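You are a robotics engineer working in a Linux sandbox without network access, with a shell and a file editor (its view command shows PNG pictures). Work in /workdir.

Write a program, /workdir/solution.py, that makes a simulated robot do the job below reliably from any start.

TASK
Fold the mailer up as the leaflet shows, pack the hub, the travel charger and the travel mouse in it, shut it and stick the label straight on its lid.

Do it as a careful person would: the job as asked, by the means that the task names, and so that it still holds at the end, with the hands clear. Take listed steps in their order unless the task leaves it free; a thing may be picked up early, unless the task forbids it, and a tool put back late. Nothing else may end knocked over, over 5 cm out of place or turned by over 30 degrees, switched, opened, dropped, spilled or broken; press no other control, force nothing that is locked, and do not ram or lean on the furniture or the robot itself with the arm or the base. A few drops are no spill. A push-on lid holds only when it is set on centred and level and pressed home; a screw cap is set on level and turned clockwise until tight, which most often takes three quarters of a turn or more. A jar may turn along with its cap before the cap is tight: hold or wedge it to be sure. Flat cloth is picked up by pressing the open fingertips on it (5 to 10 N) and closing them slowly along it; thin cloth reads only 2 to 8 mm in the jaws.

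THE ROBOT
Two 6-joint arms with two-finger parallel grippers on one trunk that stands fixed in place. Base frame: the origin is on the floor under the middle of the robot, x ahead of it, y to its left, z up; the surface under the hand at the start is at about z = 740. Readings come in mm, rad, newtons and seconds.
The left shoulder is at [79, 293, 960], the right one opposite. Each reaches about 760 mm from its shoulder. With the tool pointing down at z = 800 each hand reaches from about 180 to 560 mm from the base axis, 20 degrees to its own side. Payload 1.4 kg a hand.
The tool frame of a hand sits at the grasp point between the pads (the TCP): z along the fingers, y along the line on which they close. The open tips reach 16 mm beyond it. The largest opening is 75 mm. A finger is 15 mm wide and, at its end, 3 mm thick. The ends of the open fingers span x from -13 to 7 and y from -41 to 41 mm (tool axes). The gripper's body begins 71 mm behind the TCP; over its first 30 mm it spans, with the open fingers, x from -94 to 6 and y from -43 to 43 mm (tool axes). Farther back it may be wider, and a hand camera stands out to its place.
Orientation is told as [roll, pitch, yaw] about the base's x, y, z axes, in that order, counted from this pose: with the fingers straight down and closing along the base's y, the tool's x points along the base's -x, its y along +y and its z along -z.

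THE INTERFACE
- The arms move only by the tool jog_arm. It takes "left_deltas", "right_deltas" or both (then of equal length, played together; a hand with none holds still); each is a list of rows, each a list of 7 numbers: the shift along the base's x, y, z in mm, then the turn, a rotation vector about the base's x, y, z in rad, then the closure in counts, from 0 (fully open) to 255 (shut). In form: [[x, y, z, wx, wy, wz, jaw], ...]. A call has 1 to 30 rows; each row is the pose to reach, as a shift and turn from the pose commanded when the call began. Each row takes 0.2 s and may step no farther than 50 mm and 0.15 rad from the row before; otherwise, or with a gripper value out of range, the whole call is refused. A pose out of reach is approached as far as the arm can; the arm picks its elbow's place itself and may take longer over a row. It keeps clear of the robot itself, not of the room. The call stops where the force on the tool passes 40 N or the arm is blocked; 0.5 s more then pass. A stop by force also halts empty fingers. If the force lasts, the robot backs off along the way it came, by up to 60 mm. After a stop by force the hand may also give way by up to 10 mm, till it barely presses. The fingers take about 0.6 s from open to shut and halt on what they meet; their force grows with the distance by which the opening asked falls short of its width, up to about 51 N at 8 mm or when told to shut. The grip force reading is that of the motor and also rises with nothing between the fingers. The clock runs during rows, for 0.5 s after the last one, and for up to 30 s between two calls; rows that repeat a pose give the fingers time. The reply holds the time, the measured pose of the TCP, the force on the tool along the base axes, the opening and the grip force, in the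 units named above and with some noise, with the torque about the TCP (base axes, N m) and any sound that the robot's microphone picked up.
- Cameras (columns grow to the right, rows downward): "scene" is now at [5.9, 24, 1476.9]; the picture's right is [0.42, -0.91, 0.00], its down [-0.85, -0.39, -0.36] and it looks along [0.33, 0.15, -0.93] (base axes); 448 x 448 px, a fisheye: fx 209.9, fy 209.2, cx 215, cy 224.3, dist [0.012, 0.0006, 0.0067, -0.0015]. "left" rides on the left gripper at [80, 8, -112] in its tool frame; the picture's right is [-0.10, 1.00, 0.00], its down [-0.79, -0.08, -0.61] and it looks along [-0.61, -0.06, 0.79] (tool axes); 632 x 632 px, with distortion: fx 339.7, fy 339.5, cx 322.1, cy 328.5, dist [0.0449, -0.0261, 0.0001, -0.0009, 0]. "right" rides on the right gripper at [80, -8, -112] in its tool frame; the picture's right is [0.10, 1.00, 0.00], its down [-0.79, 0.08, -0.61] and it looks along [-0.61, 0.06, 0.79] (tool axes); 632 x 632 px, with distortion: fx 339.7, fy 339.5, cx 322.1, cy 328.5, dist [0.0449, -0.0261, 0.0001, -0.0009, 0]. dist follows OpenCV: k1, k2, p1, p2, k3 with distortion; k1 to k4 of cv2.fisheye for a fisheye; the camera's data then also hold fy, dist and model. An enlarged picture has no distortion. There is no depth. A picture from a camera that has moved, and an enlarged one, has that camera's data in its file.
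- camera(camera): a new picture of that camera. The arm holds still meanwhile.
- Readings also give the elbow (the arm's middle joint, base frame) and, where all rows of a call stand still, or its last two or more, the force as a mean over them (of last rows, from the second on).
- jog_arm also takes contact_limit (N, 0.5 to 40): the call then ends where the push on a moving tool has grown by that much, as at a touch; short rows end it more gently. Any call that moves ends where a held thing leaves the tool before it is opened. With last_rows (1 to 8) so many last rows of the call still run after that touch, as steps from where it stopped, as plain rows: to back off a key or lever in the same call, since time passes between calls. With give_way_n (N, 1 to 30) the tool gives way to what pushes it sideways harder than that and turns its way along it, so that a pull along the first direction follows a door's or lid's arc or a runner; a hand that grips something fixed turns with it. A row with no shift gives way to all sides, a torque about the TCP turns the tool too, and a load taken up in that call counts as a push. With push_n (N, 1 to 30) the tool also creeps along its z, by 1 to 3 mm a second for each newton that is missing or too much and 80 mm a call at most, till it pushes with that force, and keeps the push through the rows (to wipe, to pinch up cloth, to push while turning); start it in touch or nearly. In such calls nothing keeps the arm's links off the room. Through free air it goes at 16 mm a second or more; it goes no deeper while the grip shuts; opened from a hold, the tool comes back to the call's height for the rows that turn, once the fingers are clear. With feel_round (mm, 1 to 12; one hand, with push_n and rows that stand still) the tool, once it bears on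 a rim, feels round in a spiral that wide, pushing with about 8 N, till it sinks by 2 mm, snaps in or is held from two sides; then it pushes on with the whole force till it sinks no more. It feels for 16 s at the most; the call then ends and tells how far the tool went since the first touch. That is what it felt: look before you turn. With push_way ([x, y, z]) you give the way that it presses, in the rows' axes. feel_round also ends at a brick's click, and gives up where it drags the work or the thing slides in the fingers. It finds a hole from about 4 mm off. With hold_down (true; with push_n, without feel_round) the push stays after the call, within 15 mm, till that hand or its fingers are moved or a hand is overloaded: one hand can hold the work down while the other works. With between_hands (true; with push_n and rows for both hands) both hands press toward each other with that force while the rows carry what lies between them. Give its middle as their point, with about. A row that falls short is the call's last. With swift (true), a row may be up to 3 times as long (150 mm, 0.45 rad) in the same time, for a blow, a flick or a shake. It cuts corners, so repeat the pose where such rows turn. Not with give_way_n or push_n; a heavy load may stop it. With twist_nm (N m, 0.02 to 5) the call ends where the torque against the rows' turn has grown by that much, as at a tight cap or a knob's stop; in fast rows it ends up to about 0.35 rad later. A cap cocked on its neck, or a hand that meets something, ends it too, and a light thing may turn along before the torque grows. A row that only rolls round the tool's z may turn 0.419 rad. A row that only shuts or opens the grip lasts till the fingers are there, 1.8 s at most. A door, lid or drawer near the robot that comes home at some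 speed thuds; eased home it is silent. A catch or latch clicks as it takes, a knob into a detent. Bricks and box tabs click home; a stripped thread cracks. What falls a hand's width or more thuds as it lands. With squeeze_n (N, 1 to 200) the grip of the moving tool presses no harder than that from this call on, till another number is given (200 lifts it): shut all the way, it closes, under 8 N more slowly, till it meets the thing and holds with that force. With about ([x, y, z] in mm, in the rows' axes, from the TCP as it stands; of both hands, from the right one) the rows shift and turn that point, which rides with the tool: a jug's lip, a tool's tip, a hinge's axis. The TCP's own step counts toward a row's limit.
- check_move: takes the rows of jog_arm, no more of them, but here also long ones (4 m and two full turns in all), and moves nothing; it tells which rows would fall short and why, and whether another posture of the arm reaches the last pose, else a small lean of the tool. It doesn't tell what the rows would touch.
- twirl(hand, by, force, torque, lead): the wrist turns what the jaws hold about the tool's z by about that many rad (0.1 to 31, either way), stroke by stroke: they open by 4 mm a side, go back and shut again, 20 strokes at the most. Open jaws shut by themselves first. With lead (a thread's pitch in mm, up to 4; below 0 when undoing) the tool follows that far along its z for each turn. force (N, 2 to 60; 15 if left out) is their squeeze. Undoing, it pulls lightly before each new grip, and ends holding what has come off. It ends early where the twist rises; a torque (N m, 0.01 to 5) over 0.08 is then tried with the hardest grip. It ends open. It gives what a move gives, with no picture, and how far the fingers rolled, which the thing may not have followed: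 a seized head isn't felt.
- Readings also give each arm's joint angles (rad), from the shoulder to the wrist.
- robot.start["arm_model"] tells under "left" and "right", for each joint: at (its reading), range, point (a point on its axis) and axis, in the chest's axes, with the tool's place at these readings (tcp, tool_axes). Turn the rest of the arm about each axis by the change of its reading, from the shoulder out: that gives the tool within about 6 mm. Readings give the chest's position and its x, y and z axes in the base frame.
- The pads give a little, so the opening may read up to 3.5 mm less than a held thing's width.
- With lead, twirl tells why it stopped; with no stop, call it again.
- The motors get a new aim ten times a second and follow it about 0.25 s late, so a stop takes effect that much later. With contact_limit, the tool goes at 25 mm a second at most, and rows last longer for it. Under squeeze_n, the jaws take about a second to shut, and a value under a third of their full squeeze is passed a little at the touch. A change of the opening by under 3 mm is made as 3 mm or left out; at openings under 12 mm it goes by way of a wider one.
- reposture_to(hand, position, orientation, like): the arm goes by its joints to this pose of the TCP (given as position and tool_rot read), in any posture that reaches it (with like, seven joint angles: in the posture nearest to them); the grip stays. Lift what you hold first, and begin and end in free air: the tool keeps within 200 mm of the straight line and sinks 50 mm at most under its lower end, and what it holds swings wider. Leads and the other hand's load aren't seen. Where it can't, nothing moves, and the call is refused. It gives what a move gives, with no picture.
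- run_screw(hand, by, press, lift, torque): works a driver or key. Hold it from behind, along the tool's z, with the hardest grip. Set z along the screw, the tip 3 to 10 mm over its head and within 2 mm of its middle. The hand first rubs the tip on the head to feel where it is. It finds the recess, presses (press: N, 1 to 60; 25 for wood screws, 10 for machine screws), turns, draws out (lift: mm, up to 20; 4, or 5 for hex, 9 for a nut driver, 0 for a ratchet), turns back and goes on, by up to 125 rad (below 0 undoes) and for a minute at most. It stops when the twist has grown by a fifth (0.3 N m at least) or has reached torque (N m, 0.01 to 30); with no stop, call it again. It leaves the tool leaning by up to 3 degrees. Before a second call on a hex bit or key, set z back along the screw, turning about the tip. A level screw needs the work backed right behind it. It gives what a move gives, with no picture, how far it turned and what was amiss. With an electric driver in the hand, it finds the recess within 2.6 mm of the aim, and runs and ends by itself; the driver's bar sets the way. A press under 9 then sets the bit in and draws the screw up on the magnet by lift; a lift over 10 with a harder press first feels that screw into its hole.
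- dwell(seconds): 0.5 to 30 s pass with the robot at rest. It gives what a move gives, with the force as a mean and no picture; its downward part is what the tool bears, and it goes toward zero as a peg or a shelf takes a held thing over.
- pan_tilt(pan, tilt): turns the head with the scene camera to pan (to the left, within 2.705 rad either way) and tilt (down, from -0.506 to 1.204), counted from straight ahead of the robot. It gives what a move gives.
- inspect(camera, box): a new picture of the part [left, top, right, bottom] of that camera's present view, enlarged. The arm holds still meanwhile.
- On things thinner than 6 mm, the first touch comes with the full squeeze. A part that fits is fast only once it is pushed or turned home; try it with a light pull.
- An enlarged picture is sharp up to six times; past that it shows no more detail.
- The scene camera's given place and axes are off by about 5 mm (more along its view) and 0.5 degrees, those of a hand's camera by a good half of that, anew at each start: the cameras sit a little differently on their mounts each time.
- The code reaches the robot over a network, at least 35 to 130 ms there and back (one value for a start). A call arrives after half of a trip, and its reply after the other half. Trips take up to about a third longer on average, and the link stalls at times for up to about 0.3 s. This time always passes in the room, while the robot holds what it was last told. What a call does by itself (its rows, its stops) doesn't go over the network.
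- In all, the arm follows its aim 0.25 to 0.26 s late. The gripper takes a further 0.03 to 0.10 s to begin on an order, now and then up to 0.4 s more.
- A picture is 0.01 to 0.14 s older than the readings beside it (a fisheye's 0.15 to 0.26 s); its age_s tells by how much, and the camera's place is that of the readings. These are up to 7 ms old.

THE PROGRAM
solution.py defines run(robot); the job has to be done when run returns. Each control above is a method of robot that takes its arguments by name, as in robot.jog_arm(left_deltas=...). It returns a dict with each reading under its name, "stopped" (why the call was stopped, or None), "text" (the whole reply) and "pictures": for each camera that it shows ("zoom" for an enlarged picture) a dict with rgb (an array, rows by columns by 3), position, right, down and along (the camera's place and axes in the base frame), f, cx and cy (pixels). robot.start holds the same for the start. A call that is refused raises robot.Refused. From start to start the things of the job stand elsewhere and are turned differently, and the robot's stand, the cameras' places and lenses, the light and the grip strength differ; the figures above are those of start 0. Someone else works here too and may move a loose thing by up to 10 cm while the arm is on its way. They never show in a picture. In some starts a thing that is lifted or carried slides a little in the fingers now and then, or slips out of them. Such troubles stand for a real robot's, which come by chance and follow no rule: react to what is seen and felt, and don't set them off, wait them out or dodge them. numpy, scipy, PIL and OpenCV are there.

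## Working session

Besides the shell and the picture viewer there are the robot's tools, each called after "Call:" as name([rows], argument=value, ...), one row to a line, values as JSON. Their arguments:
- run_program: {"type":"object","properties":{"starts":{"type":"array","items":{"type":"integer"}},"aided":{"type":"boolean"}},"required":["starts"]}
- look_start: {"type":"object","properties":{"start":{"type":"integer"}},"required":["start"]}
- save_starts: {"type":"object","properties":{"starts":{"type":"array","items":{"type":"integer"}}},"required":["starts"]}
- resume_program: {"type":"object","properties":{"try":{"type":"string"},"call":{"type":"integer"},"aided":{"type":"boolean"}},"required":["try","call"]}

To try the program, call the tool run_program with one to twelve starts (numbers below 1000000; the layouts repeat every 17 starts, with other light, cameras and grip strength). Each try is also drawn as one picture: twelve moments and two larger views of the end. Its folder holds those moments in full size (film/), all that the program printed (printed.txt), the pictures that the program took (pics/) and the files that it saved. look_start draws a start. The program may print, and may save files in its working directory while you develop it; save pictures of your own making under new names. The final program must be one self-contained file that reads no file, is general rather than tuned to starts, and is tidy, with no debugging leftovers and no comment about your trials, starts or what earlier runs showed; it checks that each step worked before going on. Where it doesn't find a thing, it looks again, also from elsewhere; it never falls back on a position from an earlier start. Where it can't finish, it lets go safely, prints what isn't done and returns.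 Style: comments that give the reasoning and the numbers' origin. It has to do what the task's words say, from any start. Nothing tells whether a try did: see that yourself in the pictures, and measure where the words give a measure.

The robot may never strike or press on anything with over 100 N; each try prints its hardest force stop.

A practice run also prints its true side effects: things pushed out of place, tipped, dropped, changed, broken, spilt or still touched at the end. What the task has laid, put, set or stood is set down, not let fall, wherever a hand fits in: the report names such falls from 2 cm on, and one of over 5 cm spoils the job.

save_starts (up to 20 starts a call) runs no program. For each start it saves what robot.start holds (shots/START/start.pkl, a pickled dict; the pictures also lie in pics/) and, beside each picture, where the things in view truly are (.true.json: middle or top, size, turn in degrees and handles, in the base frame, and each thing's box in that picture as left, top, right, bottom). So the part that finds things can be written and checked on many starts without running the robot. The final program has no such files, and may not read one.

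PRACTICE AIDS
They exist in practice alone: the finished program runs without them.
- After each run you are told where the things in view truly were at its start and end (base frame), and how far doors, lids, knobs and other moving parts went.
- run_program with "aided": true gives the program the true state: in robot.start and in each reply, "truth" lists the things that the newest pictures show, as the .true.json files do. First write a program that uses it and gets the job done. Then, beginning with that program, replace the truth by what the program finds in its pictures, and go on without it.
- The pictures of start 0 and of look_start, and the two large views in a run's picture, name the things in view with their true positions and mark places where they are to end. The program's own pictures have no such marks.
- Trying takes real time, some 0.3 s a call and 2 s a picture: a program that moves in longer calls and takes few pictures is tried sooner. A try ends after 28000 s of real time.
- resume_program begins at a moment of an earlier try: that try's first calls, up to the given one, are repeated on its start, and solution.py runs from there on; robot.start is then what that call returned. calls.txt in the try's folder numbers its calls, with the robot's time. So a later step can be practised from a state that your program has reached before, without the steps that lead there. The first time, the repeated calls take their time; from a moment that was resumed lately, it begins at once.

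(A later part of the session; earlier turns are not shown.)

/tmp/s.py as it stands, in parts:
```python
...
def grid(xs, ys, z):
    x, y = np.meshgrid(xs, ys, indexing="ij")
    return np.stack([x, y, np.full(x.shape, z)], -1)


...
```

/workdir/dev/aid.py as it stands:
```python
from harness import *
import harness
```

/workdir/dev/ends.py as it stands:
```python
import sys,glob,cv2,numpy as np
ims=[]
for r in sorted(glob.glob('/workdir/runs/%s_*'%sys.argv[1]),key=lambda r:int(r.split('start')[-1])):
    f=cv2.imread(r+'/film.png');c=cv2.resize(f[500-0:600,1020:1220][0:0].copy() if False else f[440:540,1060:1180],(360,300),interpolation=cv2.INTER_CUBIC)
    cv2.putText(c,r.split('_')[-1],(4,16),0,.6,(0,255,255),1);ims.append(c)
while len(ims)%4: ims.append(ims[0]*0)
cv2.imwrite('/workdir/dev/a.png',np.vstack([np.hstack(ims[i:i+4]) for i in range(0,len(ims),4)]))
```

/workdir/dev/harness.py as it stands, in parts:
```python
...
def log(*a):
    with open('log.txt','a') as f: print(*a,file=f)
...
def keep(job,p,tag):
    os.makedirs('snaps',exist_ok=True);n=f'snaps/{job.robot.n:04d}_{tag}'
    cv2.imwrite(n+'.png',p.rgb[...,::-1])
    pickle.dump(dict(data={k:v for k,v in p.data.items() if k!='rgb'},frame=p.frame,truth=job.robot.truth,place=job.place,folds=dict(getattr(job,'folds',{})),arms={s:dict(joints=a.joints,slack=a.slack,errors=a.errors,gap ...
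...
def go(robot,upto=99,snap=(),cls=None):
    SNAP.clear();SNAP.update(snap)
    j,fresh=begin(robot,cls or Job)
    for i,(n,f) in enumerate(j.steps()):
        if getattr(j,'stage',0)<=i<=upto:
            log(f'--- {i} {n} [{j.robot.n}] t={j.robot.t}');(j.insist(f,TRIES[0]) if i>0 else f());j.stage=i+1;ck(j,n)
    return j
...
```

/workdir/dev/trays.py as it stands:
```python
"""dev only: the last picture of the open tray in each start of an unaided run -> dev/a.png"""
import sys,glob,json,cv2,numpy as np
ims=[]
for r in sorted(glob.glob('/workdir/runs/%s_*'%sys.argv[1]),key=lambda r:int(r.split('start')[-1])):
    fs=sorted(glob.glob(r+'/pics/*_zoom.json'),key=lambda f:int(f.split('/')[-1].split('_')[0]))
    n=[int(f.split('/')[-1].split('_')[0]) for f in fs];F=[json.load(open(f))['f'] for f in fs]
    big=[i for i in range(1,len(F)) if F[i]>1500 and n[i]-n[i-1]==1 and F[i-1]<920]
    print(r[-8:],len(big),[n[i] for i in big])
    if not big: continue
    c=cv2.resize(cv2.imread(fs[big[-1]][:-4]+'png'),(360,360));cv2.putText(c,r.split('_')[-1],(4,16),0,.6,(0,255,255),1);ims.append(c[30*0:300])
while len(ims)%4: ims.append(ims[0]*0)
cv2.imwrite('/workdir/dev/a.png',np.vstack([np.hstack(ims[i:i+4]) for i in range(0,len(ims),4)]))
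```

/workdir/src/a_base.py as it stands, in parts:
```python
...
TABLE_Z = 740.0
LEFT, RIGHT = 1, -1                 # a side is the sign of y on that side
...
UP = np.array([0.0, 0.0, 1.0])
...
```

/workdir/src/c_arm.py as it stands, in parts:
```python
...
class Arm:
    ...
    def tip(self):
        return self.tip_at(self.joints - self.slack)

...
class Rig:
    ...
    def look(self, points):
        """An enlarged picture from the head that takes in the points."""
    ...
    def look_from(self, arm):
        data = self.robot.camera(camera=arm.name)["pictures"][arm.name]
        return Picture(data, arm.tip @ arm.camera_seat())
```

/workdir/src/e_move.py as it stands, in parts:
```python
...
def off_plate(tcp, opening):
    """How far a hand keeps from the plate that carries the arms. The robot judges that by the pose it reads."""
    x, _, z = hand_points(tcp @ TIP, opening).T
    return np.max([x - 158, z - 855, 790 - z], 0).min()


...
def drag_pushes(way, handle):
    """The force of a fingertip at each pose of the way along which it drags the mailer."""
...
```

Call:
run_program(starts=[195,196,197,198,199,1001,20002,300003,41237,765432])

```text
start 195: the program ran to its end; ended at 1025 s after 653 calls; force stops 0; side effects: none; picture: runs/133_start195/film.png
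truly, at the start (base frame, mm): mailer middle [412.0, -159.0, 741.0], turned 19.0 degrees; hub middle [399.0, 338.0, 748.0], turned -67.0 degrees; mailer inside top [410.0, -156.0, 743.0], turned 19.0 degrees; travel charger middle [299.0, -445.0, 751.0], turned -27.0 degrees; travel mouse middle [463.0, 470.0, 752.0], turned 97.0 degrees; label middle [388.0, -397.0, 815.0], turned -81.0 degrees; orange clip caddy middle [290.0, 350.0, 759.0], turned -84.0 degrees; mailer left outer wall middle [287.0, -203.0, 741.0], turned to -0.0 degrees (shut 90.0, open 0.0); mailer left front ear middle [321.0, -279.0, 741.0], turned to -0.0 degrees (shut 90.0, open 0.0); mailer left wall top middle [257.0, -213.0, 741.0], turned to 0.0 degrees (shut 90.0, open 0.0); mailer left inner wall middle [227.0, -223.0, 741.0], turned to 0.0 degrees (shut 90.0, open 0.0); mailer left back ear middle [266.0, -121.0, 741.0], turned to 0.0 degrees (shut 90.0, open 0.0); mailer front wall middle [439.0, -239.0, 741.0], turned to 0.0 degrees (shut 90.0, open 0.0); mailer back wall middle [384.0, -79.0, 741.0], turned to -0.0 degrees (shut 90.0, open 0.0); label feeder middle [425.0, -391.0, 777.0], turned -81.0 degrees; mailer left lid wing middle [249.0, -36.0, 741.0], turned to 0.0 degrees (shut 90.0, open 0.0)
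truly, at the end (base frame, mm): mailer middle [370.0, 7.0, 741.0], turned -72.0 degrees; label middle [379.0, -14.0, 801.0], turned -73.0 degrees; orange clip caddy middle [290.0, 350.0, 759.0], turned -84.0 degrees; label feeder middle [417.0, -382.0, 777.0], turned -90.0 degrees; mailer left wall top middle [339.0, 102.0, 799.0], turned to 80.4 degrees (shut 90.0, open 0.0); mailer left outer wall middle [338.0, 105.0, 770.0], turned to 89.6 degrees (shut 90.0, open 0.0); mailer left back ear middle [368.0, 111.0, 768.0], turned to 89.5 degrees (shut 90.0, open 0.0); mailer left inner wall middle [340.0, 98.0, 772.0], turned to 98.8 degrees (shut 90.0, open 0.0); mailer left lid wing middle [341.0, 92.0, 778.0], turned to 93.0 degrees (shut 90.0, open 0.0); mailer left front ear middle [308.0, 91.0, 769.0], turned to 89.5 degrees (shut 90.0, open 0.0); mailer right front ear middle [372.0, -99.0, 769.0], turned to 89.5 degrees (shut 90.0, open 0.0); mailer right wall top middle [402.0, -88.0, 799.0], turned to 80.4 degrees (shut 90.0, open 0.0); mailer right outer wall middle [403.0, -92.0, 770.0], turned to 89.6 degrees (shut 90.0, open 0.0); mailer right lid wing middle [398.0, -81.0, 778.0], turned to 90.1 degrees (shut 90.0, open 0.0); mailer right inner wall middle [401.0, -85.0, 772.0], turned to 98.8 degrees (shut 90.0, open 0.0)
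truly, parts that move: mailer left outer wall turns from 90 (shut) to 0 (open) degrees: -0 at the start, -0 to 90.5 on the way, 89.6 at the end; mailer left front ear turns from 90 (shut) to 0 (open) degrees: -0 at the start, -13.1 to 149.3 on the way, 89.5 at the end; mailer left wall top turns from 90 (shut) to 0 (open) degrees: 0 at the start, -0.2 to 99.3 on the way, 80.4 at the end; mailer left inner wall turns from 90 (shut) to 0 (open) degrees: 0 at the start, 0 to 108.8 on the way, 98.8 at the end; mailer left back ear turns from 90 (shut) to 0 (open) degrees: 0 at the start, -5.3 to 145 on the way, 89.5 at the end; mailer front wall turns from 90 (shut) to 0 (open) degrees: 0 at the start, -0.7 to 148.7 on the way, 89.1 at the end; mailer back wall turns from 90 (shut) to 0 (open) degrees: -0 at the start, -0.5 to 91.4 on the way, 91.3 at the end; mailer left lid wing turns from 90 (shut) to 0 (open) degrees: 0 at the start, -1.3 to 157.1 on the way, 93 at the end
The mailer is folded, packed, shut and labelled.

start 196: the program ran to its end; ended at 1007 s after 583 calls; force stops 0; side effects: none; picture: runs/133_start196/film.png
truly, at the start (base frame, mm): mailer middle [388.0, -196.0, 741.0], turned -109.0 degrees; hub middle [471.0, 413.0, 748.0], turned -112.0 degrees; mailer inside top [392.0, -197.0, 743.0], turned -109.0 degrees; travel charger middle [336.0, -501.0, 751.0], turned -22.0 degrees; travel mouse middle [318.0, 129.0, 752.0], turned 85.0 degrees; label middle [508.0, -458.0, 815.0], turned -121.0 degrees; mailer right wall top middle [334.0, -350.0, 741.0], turned to 0.0 degrees (shut 90.0, open 0.0); mailer right outer wall middle [344.0, -320.0, 741.0], turned to -0.0 degrees (shut 90.0, open 0.0); mailer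 right inner wall middle [324.0, -380.0, 741.0], turned to 0.0 degrees (shut 90.0, open 0.0); mailer right back ear middle [426.0, -341.0, 741.0], turned to 0.0 degrees (shut 90.0, open 0.0); mailer right front ear middle [268.0, -286.0, 741.0], turned to -0.0 degrees (shut 90.0, open 0.0); mailer left front ear middle [350.0, -50.0, 741.0], turned to -0.0 degrees (shut 90.0, open 0.0); mailer right lid wing middle [511.0, -358.0, 741.0], turned to 0.0 degrees (shut 90.0, open 0.0); mailer back wall middle [468.0, -224.0, 741.0], turned to -0.0 degrees (shut 90.0, open 0.0); mailer front wall middle [308.0, -168.0, 741.0], turned to 0.0 degrees (shut 90.0, open 0.0); mailer left wall top middle [442.0, -41.0, 741.0], turned to 0.0 degrees (shut 90.0, open 0.0)
truly, at the end (base frame, mm): mailer middle [355.0, -16.0, 741.0], turned -90.0 degrees; travel charger middle [343.0, -60.0, 754.0], turned -90.0 degrees; label middle [354.0, -41.0, 801.0], turned -91.0 degrees; orange clip caddy middle [290.0, 300.0, 759.0], turned -84.0 degrees; label feeder middle [527.0, -479.0, 777.0], turned -114.0 degrees; mailer right wall top middle [355.0, -116.0, 799.0], turned to 80.8 degrees (shut 90.0, open 0.0); mailer right front ear middle [322.0, -116.0, 769.0], turned to 89.5 degrees (shut 90.0, open 0.0); mailer right outer wall middle [355.0, -119.0, 770.0], turned to 89.6 degrees (shut 90.0, open 0.0); mailer right lid wing middle [354.0, -108.0, 778.0], turned to 90.0 degrees (shut 90.0, open 0.0); mailer right inner wall middle [355.0, -112.0, 772.0], turned to 98.4 degrees (shut 90.0, open 0.0); mailer left wall top middle [356.0, 84.0, 799.0], turned to 80.4 degrees (shut 90.0, open 0.0); mailer left front ear middle [323.0, 85.0, 769.0], turned to 89.5 degrees (shut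 90.0, open 0.0); mailer left outer wall middle [356.0, 88.0, 770.0], turned to 89.6 degrees (shut 90.0, open 0.0); mailer left inner wall middle [356.0, 81.0, 772.0], turned to 98.8 degrees (shut 90.0, open 0.0); mailer left lid wing middle [354.0, 75.0, 778.0], turned to 93.7 degrees (shut 90.0, open 0.0); mailer left back ear middle [387.0, 84.0, 768.0], turned to 89.5 degrees (shut 90.0, open 0.0)
truly, parts that move: mailer right wall top turns from 90 (shut) to 0 (open) degrees: 0 at the start, -0.1 to 99.1 on the way, 80.8 at the end; mailer right outer wall turns from 90 (shut) to 0 (open) degrees: -0 at the start, -0 to 90.5 on the way, 89.6 at the end; mailer right inner wall turns from 90 (shut) to 0 (open) degrees: 0 at the start, 0 to 110.6 on the way, 98.4 at the end; mailer right back ear turns from 90 (shut) to 0 (open) degrees: 0 at the start, -1 to 148.4 on the way, 89.5 at the end; mailer right front ear turns from 90 (shut) to 0 (open) degrees: -0 at the start, -27.8 to 146.6 on the way, 89.5 at the end; mailer left front ear turns from 90 (shut) to 0 (open) degrees: -0 at the start, -12.7 to 153.9 on the way, 89.5 at the end; mailer right lid wing turns from 90 (shut) to 0 (open) degrees: 0 at the start, -3.6 to 154.3 on the way, 90 at the end; mailer back wall turns from 90 (shut) to 0 (open) degrees: -0 at the start, -0.5 to 91.4 on the way, 91.3 at the end
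The mailer is folded, packed, shut and labelled.

start 197: the program ran to its end; ended at 1033 s after 606 calls; force stops 2, the hardest at 42 N; side effects: none; picture: runs/133_start197/film.png
truly, at the start (base frame, mm): mailer middle [463.0, -139.0, 741.0], turned 34.0 degrees; hub middle [600.0, 290.0, 748.0], turned -77.0 degrees; mailer inside top [461.0, -135.0, 743.0], turned 34.0 degrees; travel charger middle [447.0, -354.0, 751.0], turned 97.0 degrees; travel mouse middle [408.0, 263.0, 752.0], turned 101.0 degrees; label middle [676.0, -366.0, 815.0], turned -73.0 degrees; mailer tuck flap middle [324.0, 67.0, 741.0], turned to -0.0 degrees (shut 90.0, open 0.0); mailer lid middle [369.0, 1.0, 741.0], turned to -0.0 degrees (shut 90.0, open 0.0); mailer left back ear middle [313.0, -139.0, 741.0], turned to 0.0 degrees (shut 90.0, open 0.0); mailer left wall top middle [327.0, -230.0, 741.0], turned to -0.0 degrees (shut 90.0, open 0.0); mailer left outer wall middle [354.0, -213.0, 741.0], turned to -0.0 degrees (shut 90.0, open 0.0); mailer left inner wall middle [301.0, -248.0, 741.0], turned to 0.0 degrees (shut 90.0, open 0.0); mailer right lid wing middle [462.0, 65.0, 741.0], turned to 0.0 degrees (shut 90.0, open 0.0); mailer left lid wing middle [275.0, -61.0, 741.0], turned to 0.0 degrees (shut 90.0, open 0.0); mailer back wall middle [416.0, -68.0, 741.0], turned to -0.0 degrees (shut 90.0, open 0.0); mailer left front ear middle [406.0, -278.0, 741.0], turned to -0.0 degrees (shut 90.0, open 0.0)
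truly, at the end (base frame, mm): mailer middle [342.0, -8.0, 741.0], turned -89.0 degrees; label middle [338.0, -31.0, 801.0], turned -89.0 degrees; orange clip caddy middle [390.0, 350.0, 759.0], turned -84.0 degrees; mailer right wall top middle [343.0, -108.0, 799.0], turned to 79.6 degrees (shut 90.0, open 0.0); mailer left wall top middle [340.0, 93.0, 799.0], turned to 80.9 degrees (shut 90.0, open 0.0); mailer right front ear middle [311.0, -108.0, 769.0], turned to 89.5 degrees (shut 90.0, open 0.0); mailer left front ear middle [308.0, 92.0, 769.0], turned to 89.5 degrees (shut 90.0, open 0.0); mailer right outer wall middle [343.0, -111.0, 770.0], turned to 89.6 degrees (shut 90.0, open 0.0); mailer left outer wall middle [340.0, 96.0, 770.0], turned to 89.6 degrees (shut 90.0, open 0.0); mailer right lid wing middle [342.0, -100.0, 778.0], turned to 89.4 degrees (shut 90.0, open 0.0); mailer right inner wall middle [343.0, -104.0, 772.0], turned to 99.6 degrees (shut 90.0, open 0.0); mailer left inner wall middle [340.0, 89.0, 772.0], turned to 98.2 degrees (shut 90.0, open 0.0); mailer left lid wing middle [339.0, 83.0, 778.0], turned to 94.1 degrees (shut 90.0, open 0.0); mailer left back ear middle [371.0, 93.0, 768.0], turned to 89.5 degrees (shut 90.0, open 0.0)
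truly, parts that move: mailer tuck flap turns from 90 (shut) to 0 (open) degrees: -0 at the start, -0.3 to 112.4 on the way, 91.7 at the end; mailer lid turns from 90 (shut) to 0 (open) degrees: -0 at the start, -23.9 to 88.3 on the way, 87.9 at the end; mailer left back ear turns from 90 (shut) to 0 (open) degrees: 0 at the start, -4.7 to 144.5 on the way, 89.5 at the end; mailer left wall top turns from 90 (shut) to 0 (open) degrees: -0 at the start, -0.2 to 98.7 on the way, 80.9 at the end; mailer left outer wall turns from 90 (shut) to 0 (open) degrees: -0 at the start, -0 to 90.5 on the way, 89.6 at the end; mailer left inner wall turns from 90 (shut) to 0 (open) degrees: 0 at the start, 0 to 105.2 on the way, 98.2 at the end; mailer right lid wing turns from 90 (shut) to 0 (open) degrees: 0 at the start, -1.9 to 151.4 on the way, 89.4 at the end; mailer left lid wing turns from 90 (shut) to 0 (open) degrees: 0 at the start, -3.9 to 158.5 on the way, 94.1 at the end
The mailer is folded, packed, shut and labelled.

start 198: the program ran to its end; ended at 988 s after 553 calls; force stops 0; side effects: none; picture: runs/133_start198/film.png
truly, at the start (base frame, mm): mailer middle [438.0, -112.0, 741.0], turned -58.0 degrees; hub middle [386.0, 141.0, 748.0], turned 24.0 degrees; mailer inside top [442.0, -109.0, 743.0], turned -58.0 degrees; travel charger middle [312.0, -460.0, 751.0], turned -16.0 degrees; travel mouse middle [544.0, 191.0, 752.0], turned -13.0 degrees; label middle [460.0, -405.0, 815.0], turned -118.0 degrees; mailer left front ear middle [301.0, -51.0, 741.0], turned to -0.0 degrees (shut 90.0, open 0.0); mailer left inner wall middle [334.0, 54.0, 741.0], turned to 0.0 degrees (shut 90.0, open 0.0); mailer left wall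 top middle [351.0, 27.0, 741.0], turned to 0.0 degrees (shut 90.0, open 0.0); mailer front wall middle [367.0, -157.0, 741.0], turned to 0.0 degrees (shut 90.0, open 0.0); mailer left outer wall middle [368.0, 0.0, 741.0], turned to -0.0 degrees (shut 90.0, open 0.0); mailer right front ear middle [434.0, -262.0, 741.0], turned to -0.0 degrees (shut 90.0, open 0.0); mailer left back ear middle [443.0, 39.0, 741.0], turned to 0.0 degrees (shut 90.0, open 0.0); mailer right outer wall middle [509.0, -223.0, 741.0], turned to -0.0 degrees (shut 90.0, open 0.0); mailer right wall top middle [526.0, -250.0, 741.0], turned to 0.0 degrees (shut 90.0, open 0.0); mailer right inner wall middle [542.0, -277.0, 741.0], turned to 0.0 degrees (shut 90.0, open 0.0)
truly, at the end (base frame, mm): mailer middle [380.0, -9.0, 741.0], turned -89.0 degrees; travel charger middle [368.0, -54.0, 754.0], turned 90.0 degrees; label middle [380.0, -31.0, 801.0], turned -90.0 degrees; orange clip caddy middle [340.0, 300.0, 759.0], turned -84.0 degrees; label feeder middle [493.0, -423.0, 777.0], turned -118.0 degrees; mailer right wall top middle [381.0, -109.0, 799.0], turned to 80.1 degrees (shut 90.0, open 0.0); mailer right front ear middle [349.0, -110.0, 769.0], turned to 89.5 degrees (shut 90.0, open 0.0); mailer right outer wall middle [381.0, -113.0, 770.0], turned to 89.6 degrees (shut 90.0, open 0.0); mailer right lid wing middle [380.0, -101.0, 778.0], turned to 90.0 degrees (shut 90.0, open 0.0); mailer right inner wall middle [381.0, -106.0, 772.0], turned to 99.1 degrees (shut 90.0, open 0.0); mailer left wall top middle [378.0, 91.0, 799.0], turned to 81.2 degrees (shut 90.0, open 0.0); mailer left front ear middle [346.0, 90.0, 769.0], turned to 89.5 degrees (shut 90.0, open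 0.0); mailer left outer wall middle [378.0, 94.0, 770.0], turned to 89.6 degrees (shut 90.0, open 0.0)
truly, parts that move: mailer left front ear turns from 90 (shut) to 0 (open) degrees: -0 at the start, -53.3 to 152.8 on the way, 89.5 at the end; mailer left inner wall turns from 90 (shut) to 0 (open) degrees: 0 at the start, 0 to 109.1 on the way, 98 at the end; mailer left wall top turns from 90 (shut) to 0 (open) degrees: 0 at the start, -0.2 to 99.3 on the way, 81.2 at the end; mailer front wall turns from 90 (shut) to 0 (open) degrees: 0 at the start, -0.4 to 155.4 on the way, 89.1 at the end; mailer left outer wall turns from 90 (shut) to 0 (open) degrees: -0 at the start, -0 to 90.5 on the way, 89.6 at the end; mailer right front ear turns from 90 (shut) to 0 (open) degrees: -0 at the start, -24.9 to 150.5 on the way, 89.5 at the end; mailer left back ear turns from 90 (shut) to 0 (open) degrees: 0 at the start, -1.1 to 148.4 on the way, 89.5 at the end; mailer right outer wall turns from 90 (shut) to 0 (open) degrees: -0 at the start, -0.1 to 90.5 on the way, 89.6 at the end
The mailer is folded, packed, shut and labelled.

start 199: the program ran to its end; ended at 1085 s after 648 calls; force stops 0; side effects: none; picture: runs/133_start199/film.png
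truly, at the start (base frame, mm): mailer middle [415.0, -124.0, 741.0], turned -105.0 degrees; hub middle [381.0, 288.0, 748.0], turned -59.0 degrees; mailer inside top [419.0, -125.0, 743.0], turned -105.0 degrees; travel charger middle [250.0, -357.0, 751.0], turned 58.0 degrees; travel mouse middle [288.0, 62.0, 752.0], turned 178.0 degrees; label middle [432.0, -462.0, 815.0], turned -102.0 degrees; mailer right front ear middle [303.0, -224.0, 741.0], turned to -0.0 degrees (shut 90.0, open 0.0); mailer right outer wall middle [382.0, -252.0, 741.0], turned to -0.0 degrees (shut 90.0, open 0.0); mailer right wall top middle [373.0, -283.0, 741.0], turned to 0.0 degrees (shut 90.0, open 0.0); mailer right inner wall middle [365.0, -313.0, 741.0], turned to 0.0 degrees (shut 90.0, open 0.0); mailer left front ear middle [366.0, 18.0, 741.0], turned to -0.0 degrees (shut 90.0, open 0.0); mailer front wall middle [333.0, -103.0, 741.0], turned to 0.0 degrees (shut 90.0, open 0.0); mailer right back ear middle [464.0, -267.0, 741.0], turned to 0.0 degrees (shut 90.0, open 0.0); mailer left outer wall middle [449.0, 3.0, 741.0], turned to -0.0 degrees (shut 90.0, open 0.0); mailer left wall top middle [457.0, 34.0, 741.0], turned to 0.0 degrees (shut 90.0, open 0.0); mailer left inner wall middle [465.0, 64.0, 741.0], turned to 0.0 degrees (shut 90.0, open 0.0)
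truly, at the end (base frame, mm): mailer middle [369.0, -28.0, 741.0], turned -89.0 degrees; label middle [370.0, -50.0, 801.0], turned -89.0 degrees; orange clip caddy middle [240.0, 300.0, 759.0], turned -84.0 degrees; label feeder middle [453.0, -467.0, 777.0], turned -97.0 degrees; mailer right wall top middle [371.0, -128.0, 799.0], turned to 80.8 degrees (shut 90.0, open 0.0); mailer right front ear middle [339.0, -128.0, 769.0], turned to 89.5 degrees (shut 90.0, open 0.0); mailer right outer wall middle [371.0, -131.0, 770.0], turned to 89.6 degrees (shut 90.0, open 0.0); mailer right lid wing middle [370.0, -120.0, 778.0], turned to 89.1 degrees (shut 90.0, open 0.0); mailer right inner wall middle [371.0, -124.0, 772.0], turned to 98.4 degrees (shut 90.0, open 0.0); mailer left wall top middle [367.0, 73.0, 799.0], turned to 81.6 degrees (shut 90.0, open 0.0); mailer left front ear middle [335.0, 72.0, 769.0], turned to 89.5 degrees (shut 90.0, open 0.0); mailer left outer wall middle [367.0, 76.0, 770.0], turned to 89.6 degrees (shut 90.0, open 0.0)
truly, parts that move: mailer right front ear turns from 90 (shut) to 0 (open) degrees: -0 at the start, -33.4 to 150.7 on the way, 89.5 at the end; mailer right outer wall turns from 90 (shut) to 0 (open) degrees: -0 at the start, -0.2 to 90.5 on the way, 89.6 at the end; mailer right wall top turns from 90 (shut) to 0 (open) degrees: 0 at the start, -0.1 to 99.1 on the way, 80.8 at the end; mailer right inner wall turns from 90 (shut) to 0 (open) degrees: 0 at the start, 0 to 111.5 on the way, 98.4 at the end; mailer left front ear turns from 90 (shut) to 0 (open) degrees: -0 at the start, -15.5 to 162.1 on the way, 89.5 at the end; mailer front wall turns from 90 (shut) to 0 (open) degrees: 0 at the start, -2.7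 to 149.8 on the way, 89.1 at the end; mailer right back ear turns from 90 (shut) to 0 (open) degrees: 0 at the start, -1 to 148.2 on the way, 89.5 at the end; mailer left outer wall turns from 90 (shut) to 0 (open) degrees: -0 at the start, -0.2 to 90.5 on the way, 89.6 at the end
The mailer is folded, packed, shut and labelled.

start 1001: the program ran to its end; ended at 1025 s after 624 calls; force stops 0; side effects: none; picture: runs/133_start1001/film.png
truly, at the start (base frame, mm): mailer middle [440.0, -98.0, 741.0], turned 162.0 degrees; hub middle [528.0, 287.0, 748.0], turned 153.0 degrees; mailer inside top [439.0, -102.0, 743.0], turned 162.0 degrees; travel charger middle [486.0, -411.0, 751.0], turned 11.0 degrees; travel mouse middle [326.0, 215.0, 752.0], turned -22.0 degrees; label middle [600.0, -354.0, 815.0], turned -86.0 degrees; mailer right lid wing middle [281.0, -225.0, 741.0], turned to 0.0 degrees (shut 90.0, open 0.0); mailer lid middle [388.0, -259.0, 741.0], turned to -0.0 degrees (shut 90.0, open 0.0); mailer right back ear middle [296.0, -140.0, 741.0], turned to 0.0 degrees (shut 90.0, open 0.0); mailer tuck flap middle [364.0, -335.0, 741.0], turned to -0.0 degrees (shut 90.0, open 0.0); mailer back wall middle [414.0, -180.0, 741.0], turned to -0.0 degrees (shut 90.0, open 0.0); mailer right inner wall middle [255.0, -38.0, 741.0], turned to 0.0 degrees (shut 90.0, open 0.0); mailer right front ear middle [347.0, 20.0, 741.0], turned to -0.0 degrees (shut 90.0, open 0.0); mailer right wall top middle [284.0, -48.0, 741.0], turned to 0.0 degrees (shut 90.0, open 0.0); mailer right outer wall middle [315.0, -58.0, 741.0], turned to -0.0 degrees (shut 90.0, open 0.0); mailer left lid wing middle [496.0, -294.0, 741.0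], turned to 0.0 degrees (shut 90.0, open 0.0)
truly, at the end (base frame, mm): mailer middle [357.0, -15.0, 741.0], turned -94.0 degrees; travel charger middle [342.0, -58.0, 754.0], turned 85.0 degrees; label middle [355.0, -36.0, 801.0], turned -94.0 degrees; orange clip caddy middle [290.0, 350.0, 759.0], turned -84.0 degrees; mailer right wall top middle [351.0, -115.0, 799.0], turned to 80.6 degrees (shut 90.0, open 0.0); mailer right front ear middle [319.0, -113.0, 769.0], turned to 89.5 degrees (shut 90.0, open 0.0); mailer right outer wall middle [351.0, -118.0, 770.0], turned to 89.6 degrees (shut 90.0, open 0.0); mailer right lid wing middle [350.0, -107.0, 778.0], turned to 91.0 degrees (shut 90.0, open 0.0); mailer right inner wall middle [351.0, -111.0, 772.0], turned to 98.6 degrees (shut 90.0, open 0.0); mailer left wall top middle [363.0, 85.0, 799.0], turned to 81.0 degrees (shut 90.0, open 0.0); mailer left front ear middle [331.0, 87.0, 769.0], turned to 89.5 degrees (shut 90.0, open 0.0); mailer left outer wall middle [364.0, 88.0, 770.0], turned to 89.6 degrees (shut 90.0, open 0.0); mailer left inner wall middle [363.0, 81.0, 772.0], turned to 98.2 degrees (shut 90.0, open 0.0); mailer left lid wing middle [362.0, 76.0, 778.0], turned to 91.5 degrees (shut 90.0, open 0.0)
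truly, parts that move: mailer right lid wing turns from 90 (shut) to 0 (open) degrees: 0 at the start, -3.8 to 154.7 on the way, 91 at the end; mailer lid turns from 90 (shut) to 0 (open) degrees: -0 at the start, -23.7 to 88.3 on the way, 87.9 at the end; mailer right back ear turns from 90 (shut) to 0 (open) degrees: 0 at the start, -1.1 to 149.2 on the way, 89.5 at the end; mailer tuck flap turns from 90 (shut) to 0 (open) degrees: -0 at the start, -0.4 to 112 on the way, 91.6 at the end; mailer back wall turns from 90 (shut) to 0 (open) degrees: -0 at the start, -0.5 to 91.4 on the way, 91.3 at the end; mailer right inner wall turns from 90 (shut) to 0 (open) degrees: 0 at the start, 0 to 108.3 on the way, 98.6 at the end; mailer right front ear turns from 90 (shut) to 0 (open) degrees: -0 at the start, -35 to 146.3 on the way, 89.5 at the end; mailer right wall top turns from 90 (shut) to 0 (open) degrees: 0 at the start, -0.1 to 98.4 on the way, 80.6 at the end
The mailer is folded, packed, shut and labelled.

start 20002: the program ran to its end; ended at 1066 s after 660 calls; force stops 2, the hardest at 46 N; side effects: none; picture: runs/133_start20002/film.png
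truly, at the start (base frame, mm): mailer middle [463.0, -139.0, 741.0], turned 34.0 degrees; hub middle [600.0, 290.0, 748.0], turned -77.0 degrees; mailer inside top [461.0, -135.0, 743.0], turned 34.0 degrees; travel charger middle [447.0, -354.0, 751.0], turned 97.0 degrees; travel mouse middle [408.0, 263.0, 752.0], turned 101.0 degrees; label middle [676.0, -366.0, 815.0], turned -73.0 degrees; mailer tuck flap middle [324.0, 67.0, 741.0], turned to -0.0 degrees (shut 90.0, open 0.0); mailer lid middle [369.0, 1.0, 741.0], turned to -0.0 degrees (shut 90.0, open 0.0); mailer left lid wing middle [275.0, -61.0, 741.0], turned to 0.0 degrees (shut 90.0, open 0.0); mailer right lid wing middle [462.0, 65.0, 741.0], turned to 0.0 degrees (shut 90.0, open 0.0); mailer back wall middle [416.0, -68.0, 741.0], turned to -0.0 degrees (shut 90.0, open 0.0); mailer left back ear middle [313.0, -139.0, 741.0], turned to 0.0 degrees (shut 90.0, open 0.0); mailer right back ear middle [520.0, 0.0, 741.0], turned to 0.0 degrees (shut 90.0, open 0.0); mailer left front ear middle [406.0, -278.0, 741.0], turned to -0.0 degrees (shut 90.0, open 0.0); mailer left inner wall middle [301.0, -248.0, 741.0], turned to 0.0 degrees (shut 90.0, open 0.0); mailer left outer wall middle [354.0, -213.0, 741.0], turned to -0.0 degrees (shut 90.0, open 0.0)
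truly, at the end (base frame, mm): mailer middle [367.0, -7.0, 741.0], turned -84.0 degrees; travel charger middle [360.0, -51.0, 754.0], turned 96.0 degrees; label middle [369.0, -31.0, 801.0], turned -84.0 degrees; orange clip caddy middle [390.0, 350.0, 759.0], turned -84.0 degrees; mailer right wall top middle [377.0, -107.0, 799.0], turned to 79.8 degrees (shut 90.0, open 0.0); mailer left wall top middle [356.0, 92.0, 799.0], turned to 80.4 degrees (shut 90.0, open 0.0); mailer right front ear middle [346.0, -110.0, 769.0], turned to 89.5 degrees (shut 90.0, open 0.0); mailer right outer wall middle [378.0, -110.0, 770.0], turned to 89.6 degrees (shut 90.0, open 0.0); mailer left front ear middle [324.0, 89.0, 769.0], turned to 89.5 degrees (shut 90.0, open 0.0); mailer left outer wall middle [356.0, 95.0, 770.0], turned to 89.6 degrees (shut 90.0, open 0.0); mailer right lid wing middle [376.0, -99.0, 778.0], turned to 89.7 degrees (shut 90.0, open 0.0); mailer right inner wall middle [377.0, -103.0, 772.0], turned to 99.4 degrees (shut 90.0, open 0.0); mailer left inner wall middle [357.0, 88.0, 772.0], turned to 98.7 degrees (shut 90.0, open 0.0); mailer left lid wing middle [356.0, 83.0, 778.0], turned to 92.1 degrees (shut 90.0, open 0.0); mailer left back ear middle [387.0, 95.0, 768.0], turned to 89.5 degrees (shut 90.0, open 0.0)
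truly, parts that move: mailer tuck flap turns from 90 (shut) to 0 (open) degrees: -0 at the start, -0 to 113.8 on the way, 91.7 at the end; mailer lid turns from 90 (shut) to 0 (open) degrees: -0 at the start, -25.4 to 88.3 on the way, 87.9 at the end; mailer left lid wing turns from 90 (shut) to 0 (open) degrees: 0 at the start, -4.3 to 155.5 on the way, 92.1 at the end; mailer right lid wing turns from 90 (shut) to 0 (open) degrees: 0 at the start, -2.9 to 151.6 on the way, 89.7 at the end; mailer back wall turns from 90 (shut) to 0 (open) degrees: -0 at the start, -0.5 to 91.4 on the way, 91.3 at the end; mailer left back ear turns from 90 (shut) to 0 (open) degrees: 0 at the start, -5 to 147.3 on the way, 89.5 at the end; mailer right back ear turns from 90 (shut) to 0 (open) degrees: 0 at the start, -1.1 to 147.7 on the way, 89.5 at the end; mailer left front ear turns from 90 (shut) to 0 (open) degrees: -0 at the start, -15.5 to 156.5 on the way, 89.5 at the end
The mailer is folded, packed, shut and labelled.

start 300003: the program ran to its end; ended at 989 s after 572 calls; force stops 1, the hardest at 40 N; side effects: none; picture: runs/133_start300003/film.png
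truly, at the start (base frame, mm): mailer middle [394.0, -4.0, 741.0], turned -104.0 degrees; hub middle [432.0, 314.0, 748.0], turned 102.0 degrees; mailer inside top [397.0, -5.0, 743.0], turned -104.0 degrees; travel charger middle [375.0, -386.0, 751.0], turned -171.0 degrees; travel mouse middle [529.0, 341.0, 752.0], turned -67.0 degrees; label middle [494.0, -256.0, 815.0], turned -119.0 degrees; mailer right front ear middle [282.0, -105.0, 741.0], turned to -0.0 degrees (shut 90.0, open 0.0); mailer right outer wall middle [362.0, -132.0, 741.0], turned to -0.0 degrees (shut 90.0, open 0.0); mailer right wall top middle [354.0, -163.0, 741.0], turned to 0.0 degrees (shut 90.0, open 0.0); mailer right inner wall middle [346.0, -193.0, 741.0], turned to 0.0 degrees (shut 90.0, open 0.0); mailer front wall middle [311.0, 16.0, 741.0], turned to 0.0 degrees (shut 90.0, open 0.0); mailer right back ear middle [444.0, -145.0, 741.0], turned to 0.0 degrees (shut 90.0, open 0.0); mailer back wall middle [476.0, -25.0, 741.0], turned to -0.0 degrees (shut 90.0, open 0.0); mailer left front ear middle [343.0, 137.0, 741.0], turned to -0.0 degrees (shut 90.0, open 0.0); mailer right lid wing middle [531.0, -155.0, 741.0], turned to 0.0 degrees (shut 90.0, open 0.0); label feeder middle [526.0, -274.0, 777.0], turned -119.0 degrees
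truly, at the end (base frame, mm): mailer middle [355.0, -6.0, 741.0], turned -89.0 degrees; label middle [355.0, -30.0, 801.0], turned -89.0 degrees; orange clip caddy middle [340.0, 400.0, 759.0], turned -84.0 degrees; label feeder middle [520.0, -277.0, 777.0], turned -114.0 degrees; mailer right wall top middle [358.0, -106.0, 799.0], turned to 80.6 degrees (shut 90.0, open 0.0); mailer right front ear middle [326.0, -107.0, 769.0], turned to 89.5 degrees (shut 90.0, open 0.0); mailer left wall top middle [353.0, 95.0, 799.0], turned to 82.5 degrees (shut 90.0, open 0.0); mailer right outer wall middle [358.0, -109.0, 770.0], turned to 89.6 degrees (shut 90.0, open 0.0); mailer right lid wing middle [357.0, -98.0, 778.0], turned to 89.8 degrees (shut 90.0, open 0.0); mailer right inner wall middle [358.0, -102.0, 772.0], turned to 98.6 degrees (shut 90.0, open 0.0); mailer left front ear middle [321.0, 94.0, 769.0], turned to 89.5 degrees (shut 90.0, open 0.0); mailer left outer wall middle [353.0, 98.0, 770.0], turned to 89.6 degrees (shut 90.0, open 0.0); mailer left lid wing middle [352.0, 86.0, 778.0], turned to 90.2 degrees (shut 90.0, open 0.0); mailer left inner wall middle [353.0, 91.0, 771.0], turned to 96.7 degrees (shut 90.0, open 0.0); mailer left back ear middle [384.0, 95.0, 768.0], turned to 89.5 degrees (shut 90.0, open 0.0)
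truly, parts that move: mailer right front ear turns from 90 (shut) to 0 (open) degrees: -0 at the start, -12.1 to 147.8 on the way, 89.5 at the end; mailer right outer wall turns from 90 (shut) to 0 (open) degrees: -0 at the start, -0 to 90.4 on the way, 89.6 at the end; mailer right wall top turns from 90 (shut) to 0 (open) degrees: 0 at the start, -0.2 to 98.1 on the way, 80.6 at the end; mailer right inner wall turns from 90 (shut) to 0 (open) degrees: 0 at the start, 0 to 104.1 on the way, 98.6 at the end; mailer front wall turns from 90 (shut) to 0 (open) degrees: 0 at the start, -0.8 to 148.3 on the way, 89.1 at the end; mailer right back ear turns from 90 (shut) to 0 (open) degrees: 0 at the start, -5 to 147.4 on the way, 89.5 at the end; mailer back wall turns from 90 (shut) to 0 (open) degrees: -0 at the start, -1.3 to 91.4 on the way, 91.3 at the end; mailer left front ear turns from 90 (shut) to 0 (open) degrees: -0 at the start, -27.8 to 158.6 on the way, 89.5 at the end
The mailer is folded, packed, shut and labelled.

start 41237: the program ran to its end; ended at 1111 s after 742 calls; force stops 0; side effects: none; picture: runs/133_start41237/film.png
truly, at the start (base frame, mm): mailer middle [415.0, -124.0, 741.0], turned -105.0 degrees; hub middle [381.0, 288.0, 748.0], turned -59.0 degrees; mailer inside top [419.0, -125.0, 743.0], turned -105.0 degrees; travel charger middle [250.0, -357.0, 751.0], turned 58.0 degrees; travel mouse middle [288.0, 62.0, 752.0], turned 178.0 degrees; label middle [432.0, -462.0, 815.0], turned -102.0 degrees; mailer right front ear middle [303.0, -224.0, 741.0], turned to -0.0 degrees (shut 90.0, open 0.0); mailer right wall top middle [373.0, -283.0, 741.0], turned to 0.0 degrees (shut 90.0, open 0.0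); mailer right inner wall middle [365.0, -313.0, 741.0], turned to 0.0 degrees (shut 90.0, open 0.0); mailer right outer wall middle [382.0, -252.0, 741.0], turned to -0.0 degrees (shut 90.0, open 0.0); mailer left front ear middle [366.0, 18.0, 741.0], turned to -0.0 degrees (shut 90.0, open 0.0); mailer front wall middle [333.0, -103.0, 741.0], turned to 0.0 degrees (shut 90.0, open 0.0); mailer right back ear middle [464.0, -267.0, 741.0], turned to 0.0 degrees (shut 90.0, open 0.0); mailer left outer wall middle [449.0, 3.0, 741.0], turned to -0.0 degrees (shut 90.0, open 0.0); mailer left wall top middle [457.0, 34.0, 741.0], turned to 0.0 degrees (shut 90.0, open 0.0); mailer left inner wall middle [465.0, 64.0, 741.0], turned to 0.0 degrees (shut 90.0, open 0.0)
truly, at the end (base frame, mm): mailer middle [357.0, -9.0, 741.0], turned -84.0 degrees; label middle [359.0, -31.0, 801.0], turned -84.0 degrees; orange clip caddy middle [240.0, 300.0, 759.0], turned -84.0 degrees; label feeder middle [454.0, -466.0, 777.0], turned -98.0 degrees; mailer right wall top middle [368.0, -109.0, 799.0], turned to 79.9 degrees (shut 90.0, open 0.0); mailer right front ear middle [336.0, -112.0, 769.0], turned to 89.5 degrees (shut 90.0, open 0.0); mailer left wall top middle [346.0, 91.0, 799.0], turned to 81.1 degrees (shut 90.0, open 0.0); grooved post middle [495.0, 750.0, 876.0], turned -90.0 degrees; mailer right outer wall middle [369.0, -112.0, 770.0], turned to 89.6 degrees (shut 90.0, open 0.0); mailer right lid wing middle [366.0, -101.0, 778.0], turned to 90.2 degrees (shut 90.0, open 0.0); mailer right inner wall middle [368.0, -105.0, 772.0], turned to 99.3 degrees (shut 90.0, open 0.0); mailer left outer wall middle [345.0, 94.0, 770.0], turned to 89.6 degrees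 (shut 90.0, open 0.0); mailer left front ear middle [314.0, 87.0, 769.0], turned to 89.5 degrees (shut 90.0, open 0.0); mailer left inner wall middle [346.0, 87.0, 772.0], turned to 98.1 degrees (shut 90.0, open 0.0); mailer left lid wing middle [346.0, 82.0, 778.0], turned to 92.0 degrees (shut 90.0, open 0.0); mailer left back ear middle [377.0, 94.0, 768.0], turned to 89.5 degrees (shut 90.0, open 0.0)
truly, parts that move: mailer right front ear turns from 90 (shut) to 0 (open) degrees: -0 at the start, -28.2 to 148.8 on the way, 89.5 at the end; mailer right wall top turns from 90 (shut) to 0 (open) degrees: 0 at the start, -0.2 to 99.1 on the way, 79.9 at the end; mailer right inner wall turns from 90 (shut) to 0 (open) degrees: 0 at the start, 0 to 104.1 on the way, 99.3 at the end; mailer right outer wall turns from 90 (shut) to 0 (open) degrees: -0 at the start, -0 to 90.5 on the way, 89.6 at the end; mailer left front ear turns from 90 (shut) to 0 (open) degrees: -0 at the start, -13.1 to 155.6 on the way, 89.5 at the end; mailer front wall turns from 90 (shut) to 0 (open) degrees: 0 at the start, -5.7 to 148.5 on the way, 89.1 at the end; mailer right back ear turns from 90 (shut) to 0 (open) degrees: 0 at the start, -1 to 147.5 on the way, 89.5 at the end; mailer left outer wall turns from 90 (shut) to 0 (open) degrees: -0 at the start, -0 to 90.4 on the way, 89.6 at the end
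The mailer is folded, packed, shut and labelled.

start 765432: the program ran to its end; ended at 949 s after 562 calls; force stops 0; side effects: none; picture: runs/133_start765432/film.png
truly, at the start (base frame, mm): mailer middle [358.0, -91.0, 741.0], turned -104.0 degrees; hub middle [520.0, 311.0, 748.0], turned -163.0 degrees; mailer inside top [362.0, -92.0, 743.0], turned -104.0 degrees; travel charger middle [307.0, -412.0, 751.0], turned -144.0 degrees; travel mouse middle [523.0, 188.0, 752.0], turned -72.0 degrees; label middle [630.0, -369.0, 815.0], turned -87.0 degrees; orange clip caddy middle [340.0, 300.0, 759.0], turned -84.0 degrees; mailer right front ear middle [247.0, -192.0, 741.0], turned to -0.0 degrees (shut 90.0, open 0.0); mailer right outer wall middle [326.0, -219.0, 741.0], turned to -0.0 degrees (shut 90.0, open 0.0); mailer front wall middle [276.0, -71.0, 741.0], turned to 0.0 degrees (shut 90.0, open 0.0); mailer right wall top middle [318.0, -250.0, 741.0], turned to 0.0 degrees (shut 90.0, open 0.0); mailer right inner wall middle [311.0, -281.0, 741.0], turned to 0.0 degrees (shut 90.0, open 0.0); mailer right back ear middle [409.0, -233.0, 741.0], turned to 0.0 degrees (shut 90.0, open 0.0); mailer back wall middle [441.0, -112.0, 741.0], turned to -0.0 degrees (shut 90.0, open 0.0); mailer left front ear middle [307.0, 50.0, 741.0], turned to -0.0 degrees (shut 90.0, open 0.0); mailer right lid wing middle [495.0, -242.0, 741.0], turned to 0.0 degrees (shut 90.0, open 0.0)
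truly, at the end (base frame, mm): mailer middle [369.0, -8.0, 741.0], turned -89.0 degrees; label middle [367.0, -30.0, 801.0], turned -89.0 degrees; orange clip caddy middle [340.0, 300.0, 759.0], turned -84.0 degrees; mailer right wall top middle [371.0, -108.0, 799.0], turned to 80.4 degrees (shut 90.0, open 0.0); mailer left wall top middle [366.0, 92.0, 799.0], turned to 80.5 degrees (shut 90.0, open 0.0); mailer right front ear middle [339.0, -109.0, 769.0], turned to 89.5 degrees (shut 90.0, open 0.0); mailer right outer wall middle [371.0, -111.0, 770.0], turned to 89.6 degrees (shut 90.0, open 0.0); mailer left front ear middle [334.0, 92.0, 769.0], turned to 89.5 degrees (shut 90.0, open 0.0); mailer right lid wing middle [369.0, -100.0, 778.0], turned to 90.0 degrees (shut 90.0, open 0.0); mailer right inner wall middle [370.0, -104.0, 772.0], turned to 98.8 degrees (shut 90.0, open 0.0); mailer left outer wall middle [366.0, 96.0, 770.0], turned to 89.6 degrees (shut 90.0, open 0.0); mailer left lid wing middle [366.0, 84.0, 778.0], turned to 91.2 degrees (shut 90.0, open 0.0); mailer left inner wall middle [367.0, 89.0, 772.0], turned to 98.7 degrees (shut 90.0, open 0.0); mailer left back ear middle [397.0, 93.0, 768.0], turned to 89.5 degrees (shut 90.0, open 0.0)
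truly, parts that move: mailer right front ear turns from 90 (shut) to 0 (open) degrees: -0 at the start, -38.8 to 147.2 on the way, 89.5 at the end; mailer right outer wall turns from 90 (shut) to 0 (open) degrees: -0 at the start, -0 to 90.4 on the way, 89.6 at the end; mailer front wall turns from 90 (shut) to 0 (open) degrees: 0 at the start, -0.4 to 151.3 on the way, 89.1 at the end; mailer right wall top turns from 90 (shut) to 0 (open) degrees: 0 at the start, -0.2 to 99.4 on the way, 80.4 at the end; mailer right inner wall turns from 90 (shut) to 0 (open) degrees: 0 at the start, 0 to 109.2 on the way, 98.8 at the end; mailer right back ear turns from 90 (shut) to 0 (open) degrees: 0 at the start, -1 to 147.4 on the way, 89.5 at the end; mailer back wall turns from 90 (shut) to 0 (open) degrees: -0 at the start, -1.6 to 91.4 on the way, 91.3 at the end; mailer left front ear turns from 90 (shut) to 0 (open) degrees: -0 at the start, -17.8 to 154.5 on the way, 89.5 at the end
The mailer is folded, packed, shut and labelled.
```

```bash
cd /workdir; python dev/ends.py 133 && cp dev/a.png dev/ends133.png && python dev/trays.py 133 | awk '{printf "%s:%s ",$1,$2}' && cp dev/a.png dev/trays133.png; cat runs/133_*/printed.txt | sort | uniq -c; cat > dev/seq.py <<'EOF'
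"""dev only: the calls of a try in one line"""
import sys,re
for r in sys.argv[1:]:
    o=''
    for l in open(f'/workdir/runs/{r}/calls.txt'):
        n,t,_,k=l.split()[:4]
        o+={'jog_arm':'.','inspect':'I','camera':'C','check_move':'?','dwell':'d','reposture_to':f'R{n}','pan_tilt':'P'}[k]
    print(r,re.sub(r'\?{4,}','?*',o)[50:])
EOF
python dev/seq.py 133_start197 133_start20002 133_start300003; python -c "
import cv2,numpy as np
a,b=[cv2.imread(f'/workdir/dev/{n}133.png') for n in ('ends','trays')]
cv2.imwrite('/workdir/dev/a.png',cv2.resize(np.vstack([a,b]),None,fx=.7,fy=.7,interpolation=cv2.INTER_AREA))"
```

```text
start195:6 start196:7 start197:7 start198:6 start199:6 tart1001:6 art20002:7 art41237:6 rt300003:6 rt765432:6      10 The mailer is folded, packed, shut and labelled.
133_start197 IIIIIII?*..C.............IIIIIIII....C.............IIIIIIII.I??............I??.............I??.....R177R178.R180R181...I.II??............I??...........I.............dI....II??...........II.............d...d...........d....I.....I..I..I..d...d...d..........R322R323...........I...I..d...d.............R360R361......I.II....C......I...........II.II....C......I.........II.II...C......III.IIIIIIII....C......I..........II....I...I......d.....I....I.......d....d.....II..........d......I..dC.II.IIIIIIII?*...C...........dC.dC...........................II
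133_start20002 IIIIIII?*..C.............IIIIIIII....C.............IIIIIIII.I??.............I??............I??......R183R184.R186R187...I.II??...........I??.............I??..........I............dI....II??............II.............d...d............d....I....I..I..d...d...d...........R340R341...........I....I..I..d...d............R381R382......I.II....C......III.IIIIIIII....C.............IIIIIIII....C......I..........II.II...C......I...........II.II....C......I..........II.....I..I..I......d.....I.....I.......d....d.....II..........d......I..dC.II.IIIIIIII?*...C...........dC...dC...........................II
133_start300003 IIIIIII?*....C.............IIIIIIII...C.............IIIIIIII.I??...........I??...........I..........dI....II??...........II.........R242R243.....d...d............d....I....I..I..d...d...d...........R302R303............I...I..I..d...d............R343R344......I.II....C......I..........II.II...C......I..........II.II...C......I...........II.....I..I..I......d.....I....I......d....d.....II.........d......I..dC.II.IIIIIIII?*...C..........dC..dC...........................II
```

View /workdir/dev/a.png

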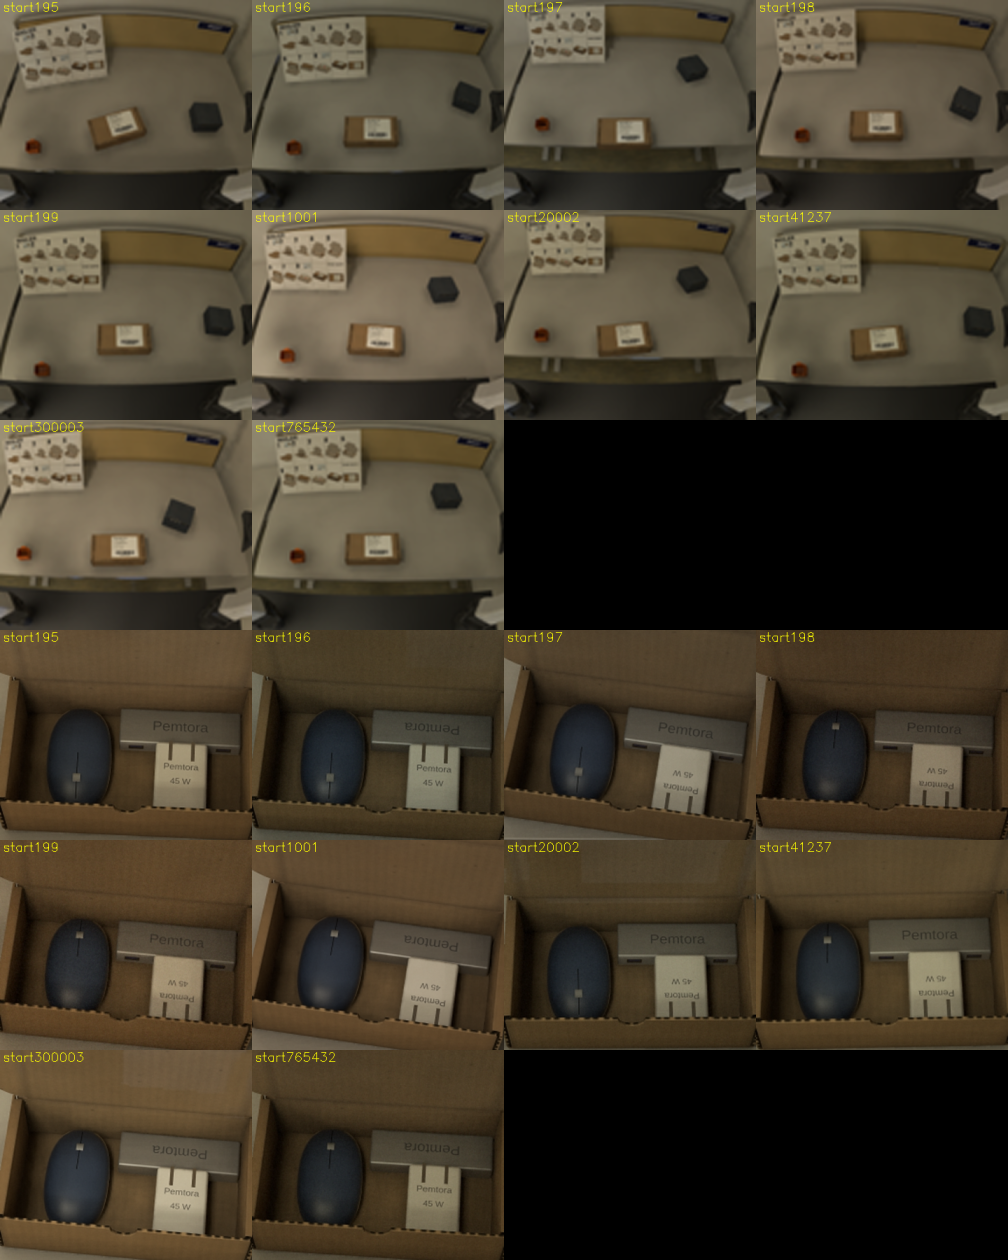

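```bash
cd /workdir && cat > solution.py <<'EOF'
import sys;sys.path.insert(0,'/workdir/dev')
from aid import *
class J(Job):
    watch=False
    def note(s,reply):
        r=super().note(reply)
        if s.watch and 'passed its limit' in (reply.get('stopped') or ''):
            log(reply['text'][:900])
            log('  STOP',s.robot.n,*[f'{a.name[0]} {a.tip[:3,3]-TABLE_Z*UP} F{a.force.round()} plate {off_plate(a.reading,0):.0f} q {np.round(100*a.joints)}' for a in s.arms.values()])
            keep(s,s.look_from(s.arms[LEFT]),'l');keep(s,s.look_from(s.arms[RIGHT]),'r');keep(s,s.look(grid([150,600],[-350,350],TABLE_Z)),'h')
        return r
    def drag_way(s,arm,*a):
        w=super().drag_way(arm,*a);s.watch=True
        log('   way',arm.name,*[x[:2,3].round() for x in w],'edge',s.edge,'P',drag_pushes(w,a[1])[:,2].round());return w
    def prise(s,side): pass
@safe
def run(robot): go(robot,upto=2,cls=J)
EOF
```

```text
(no output)
```

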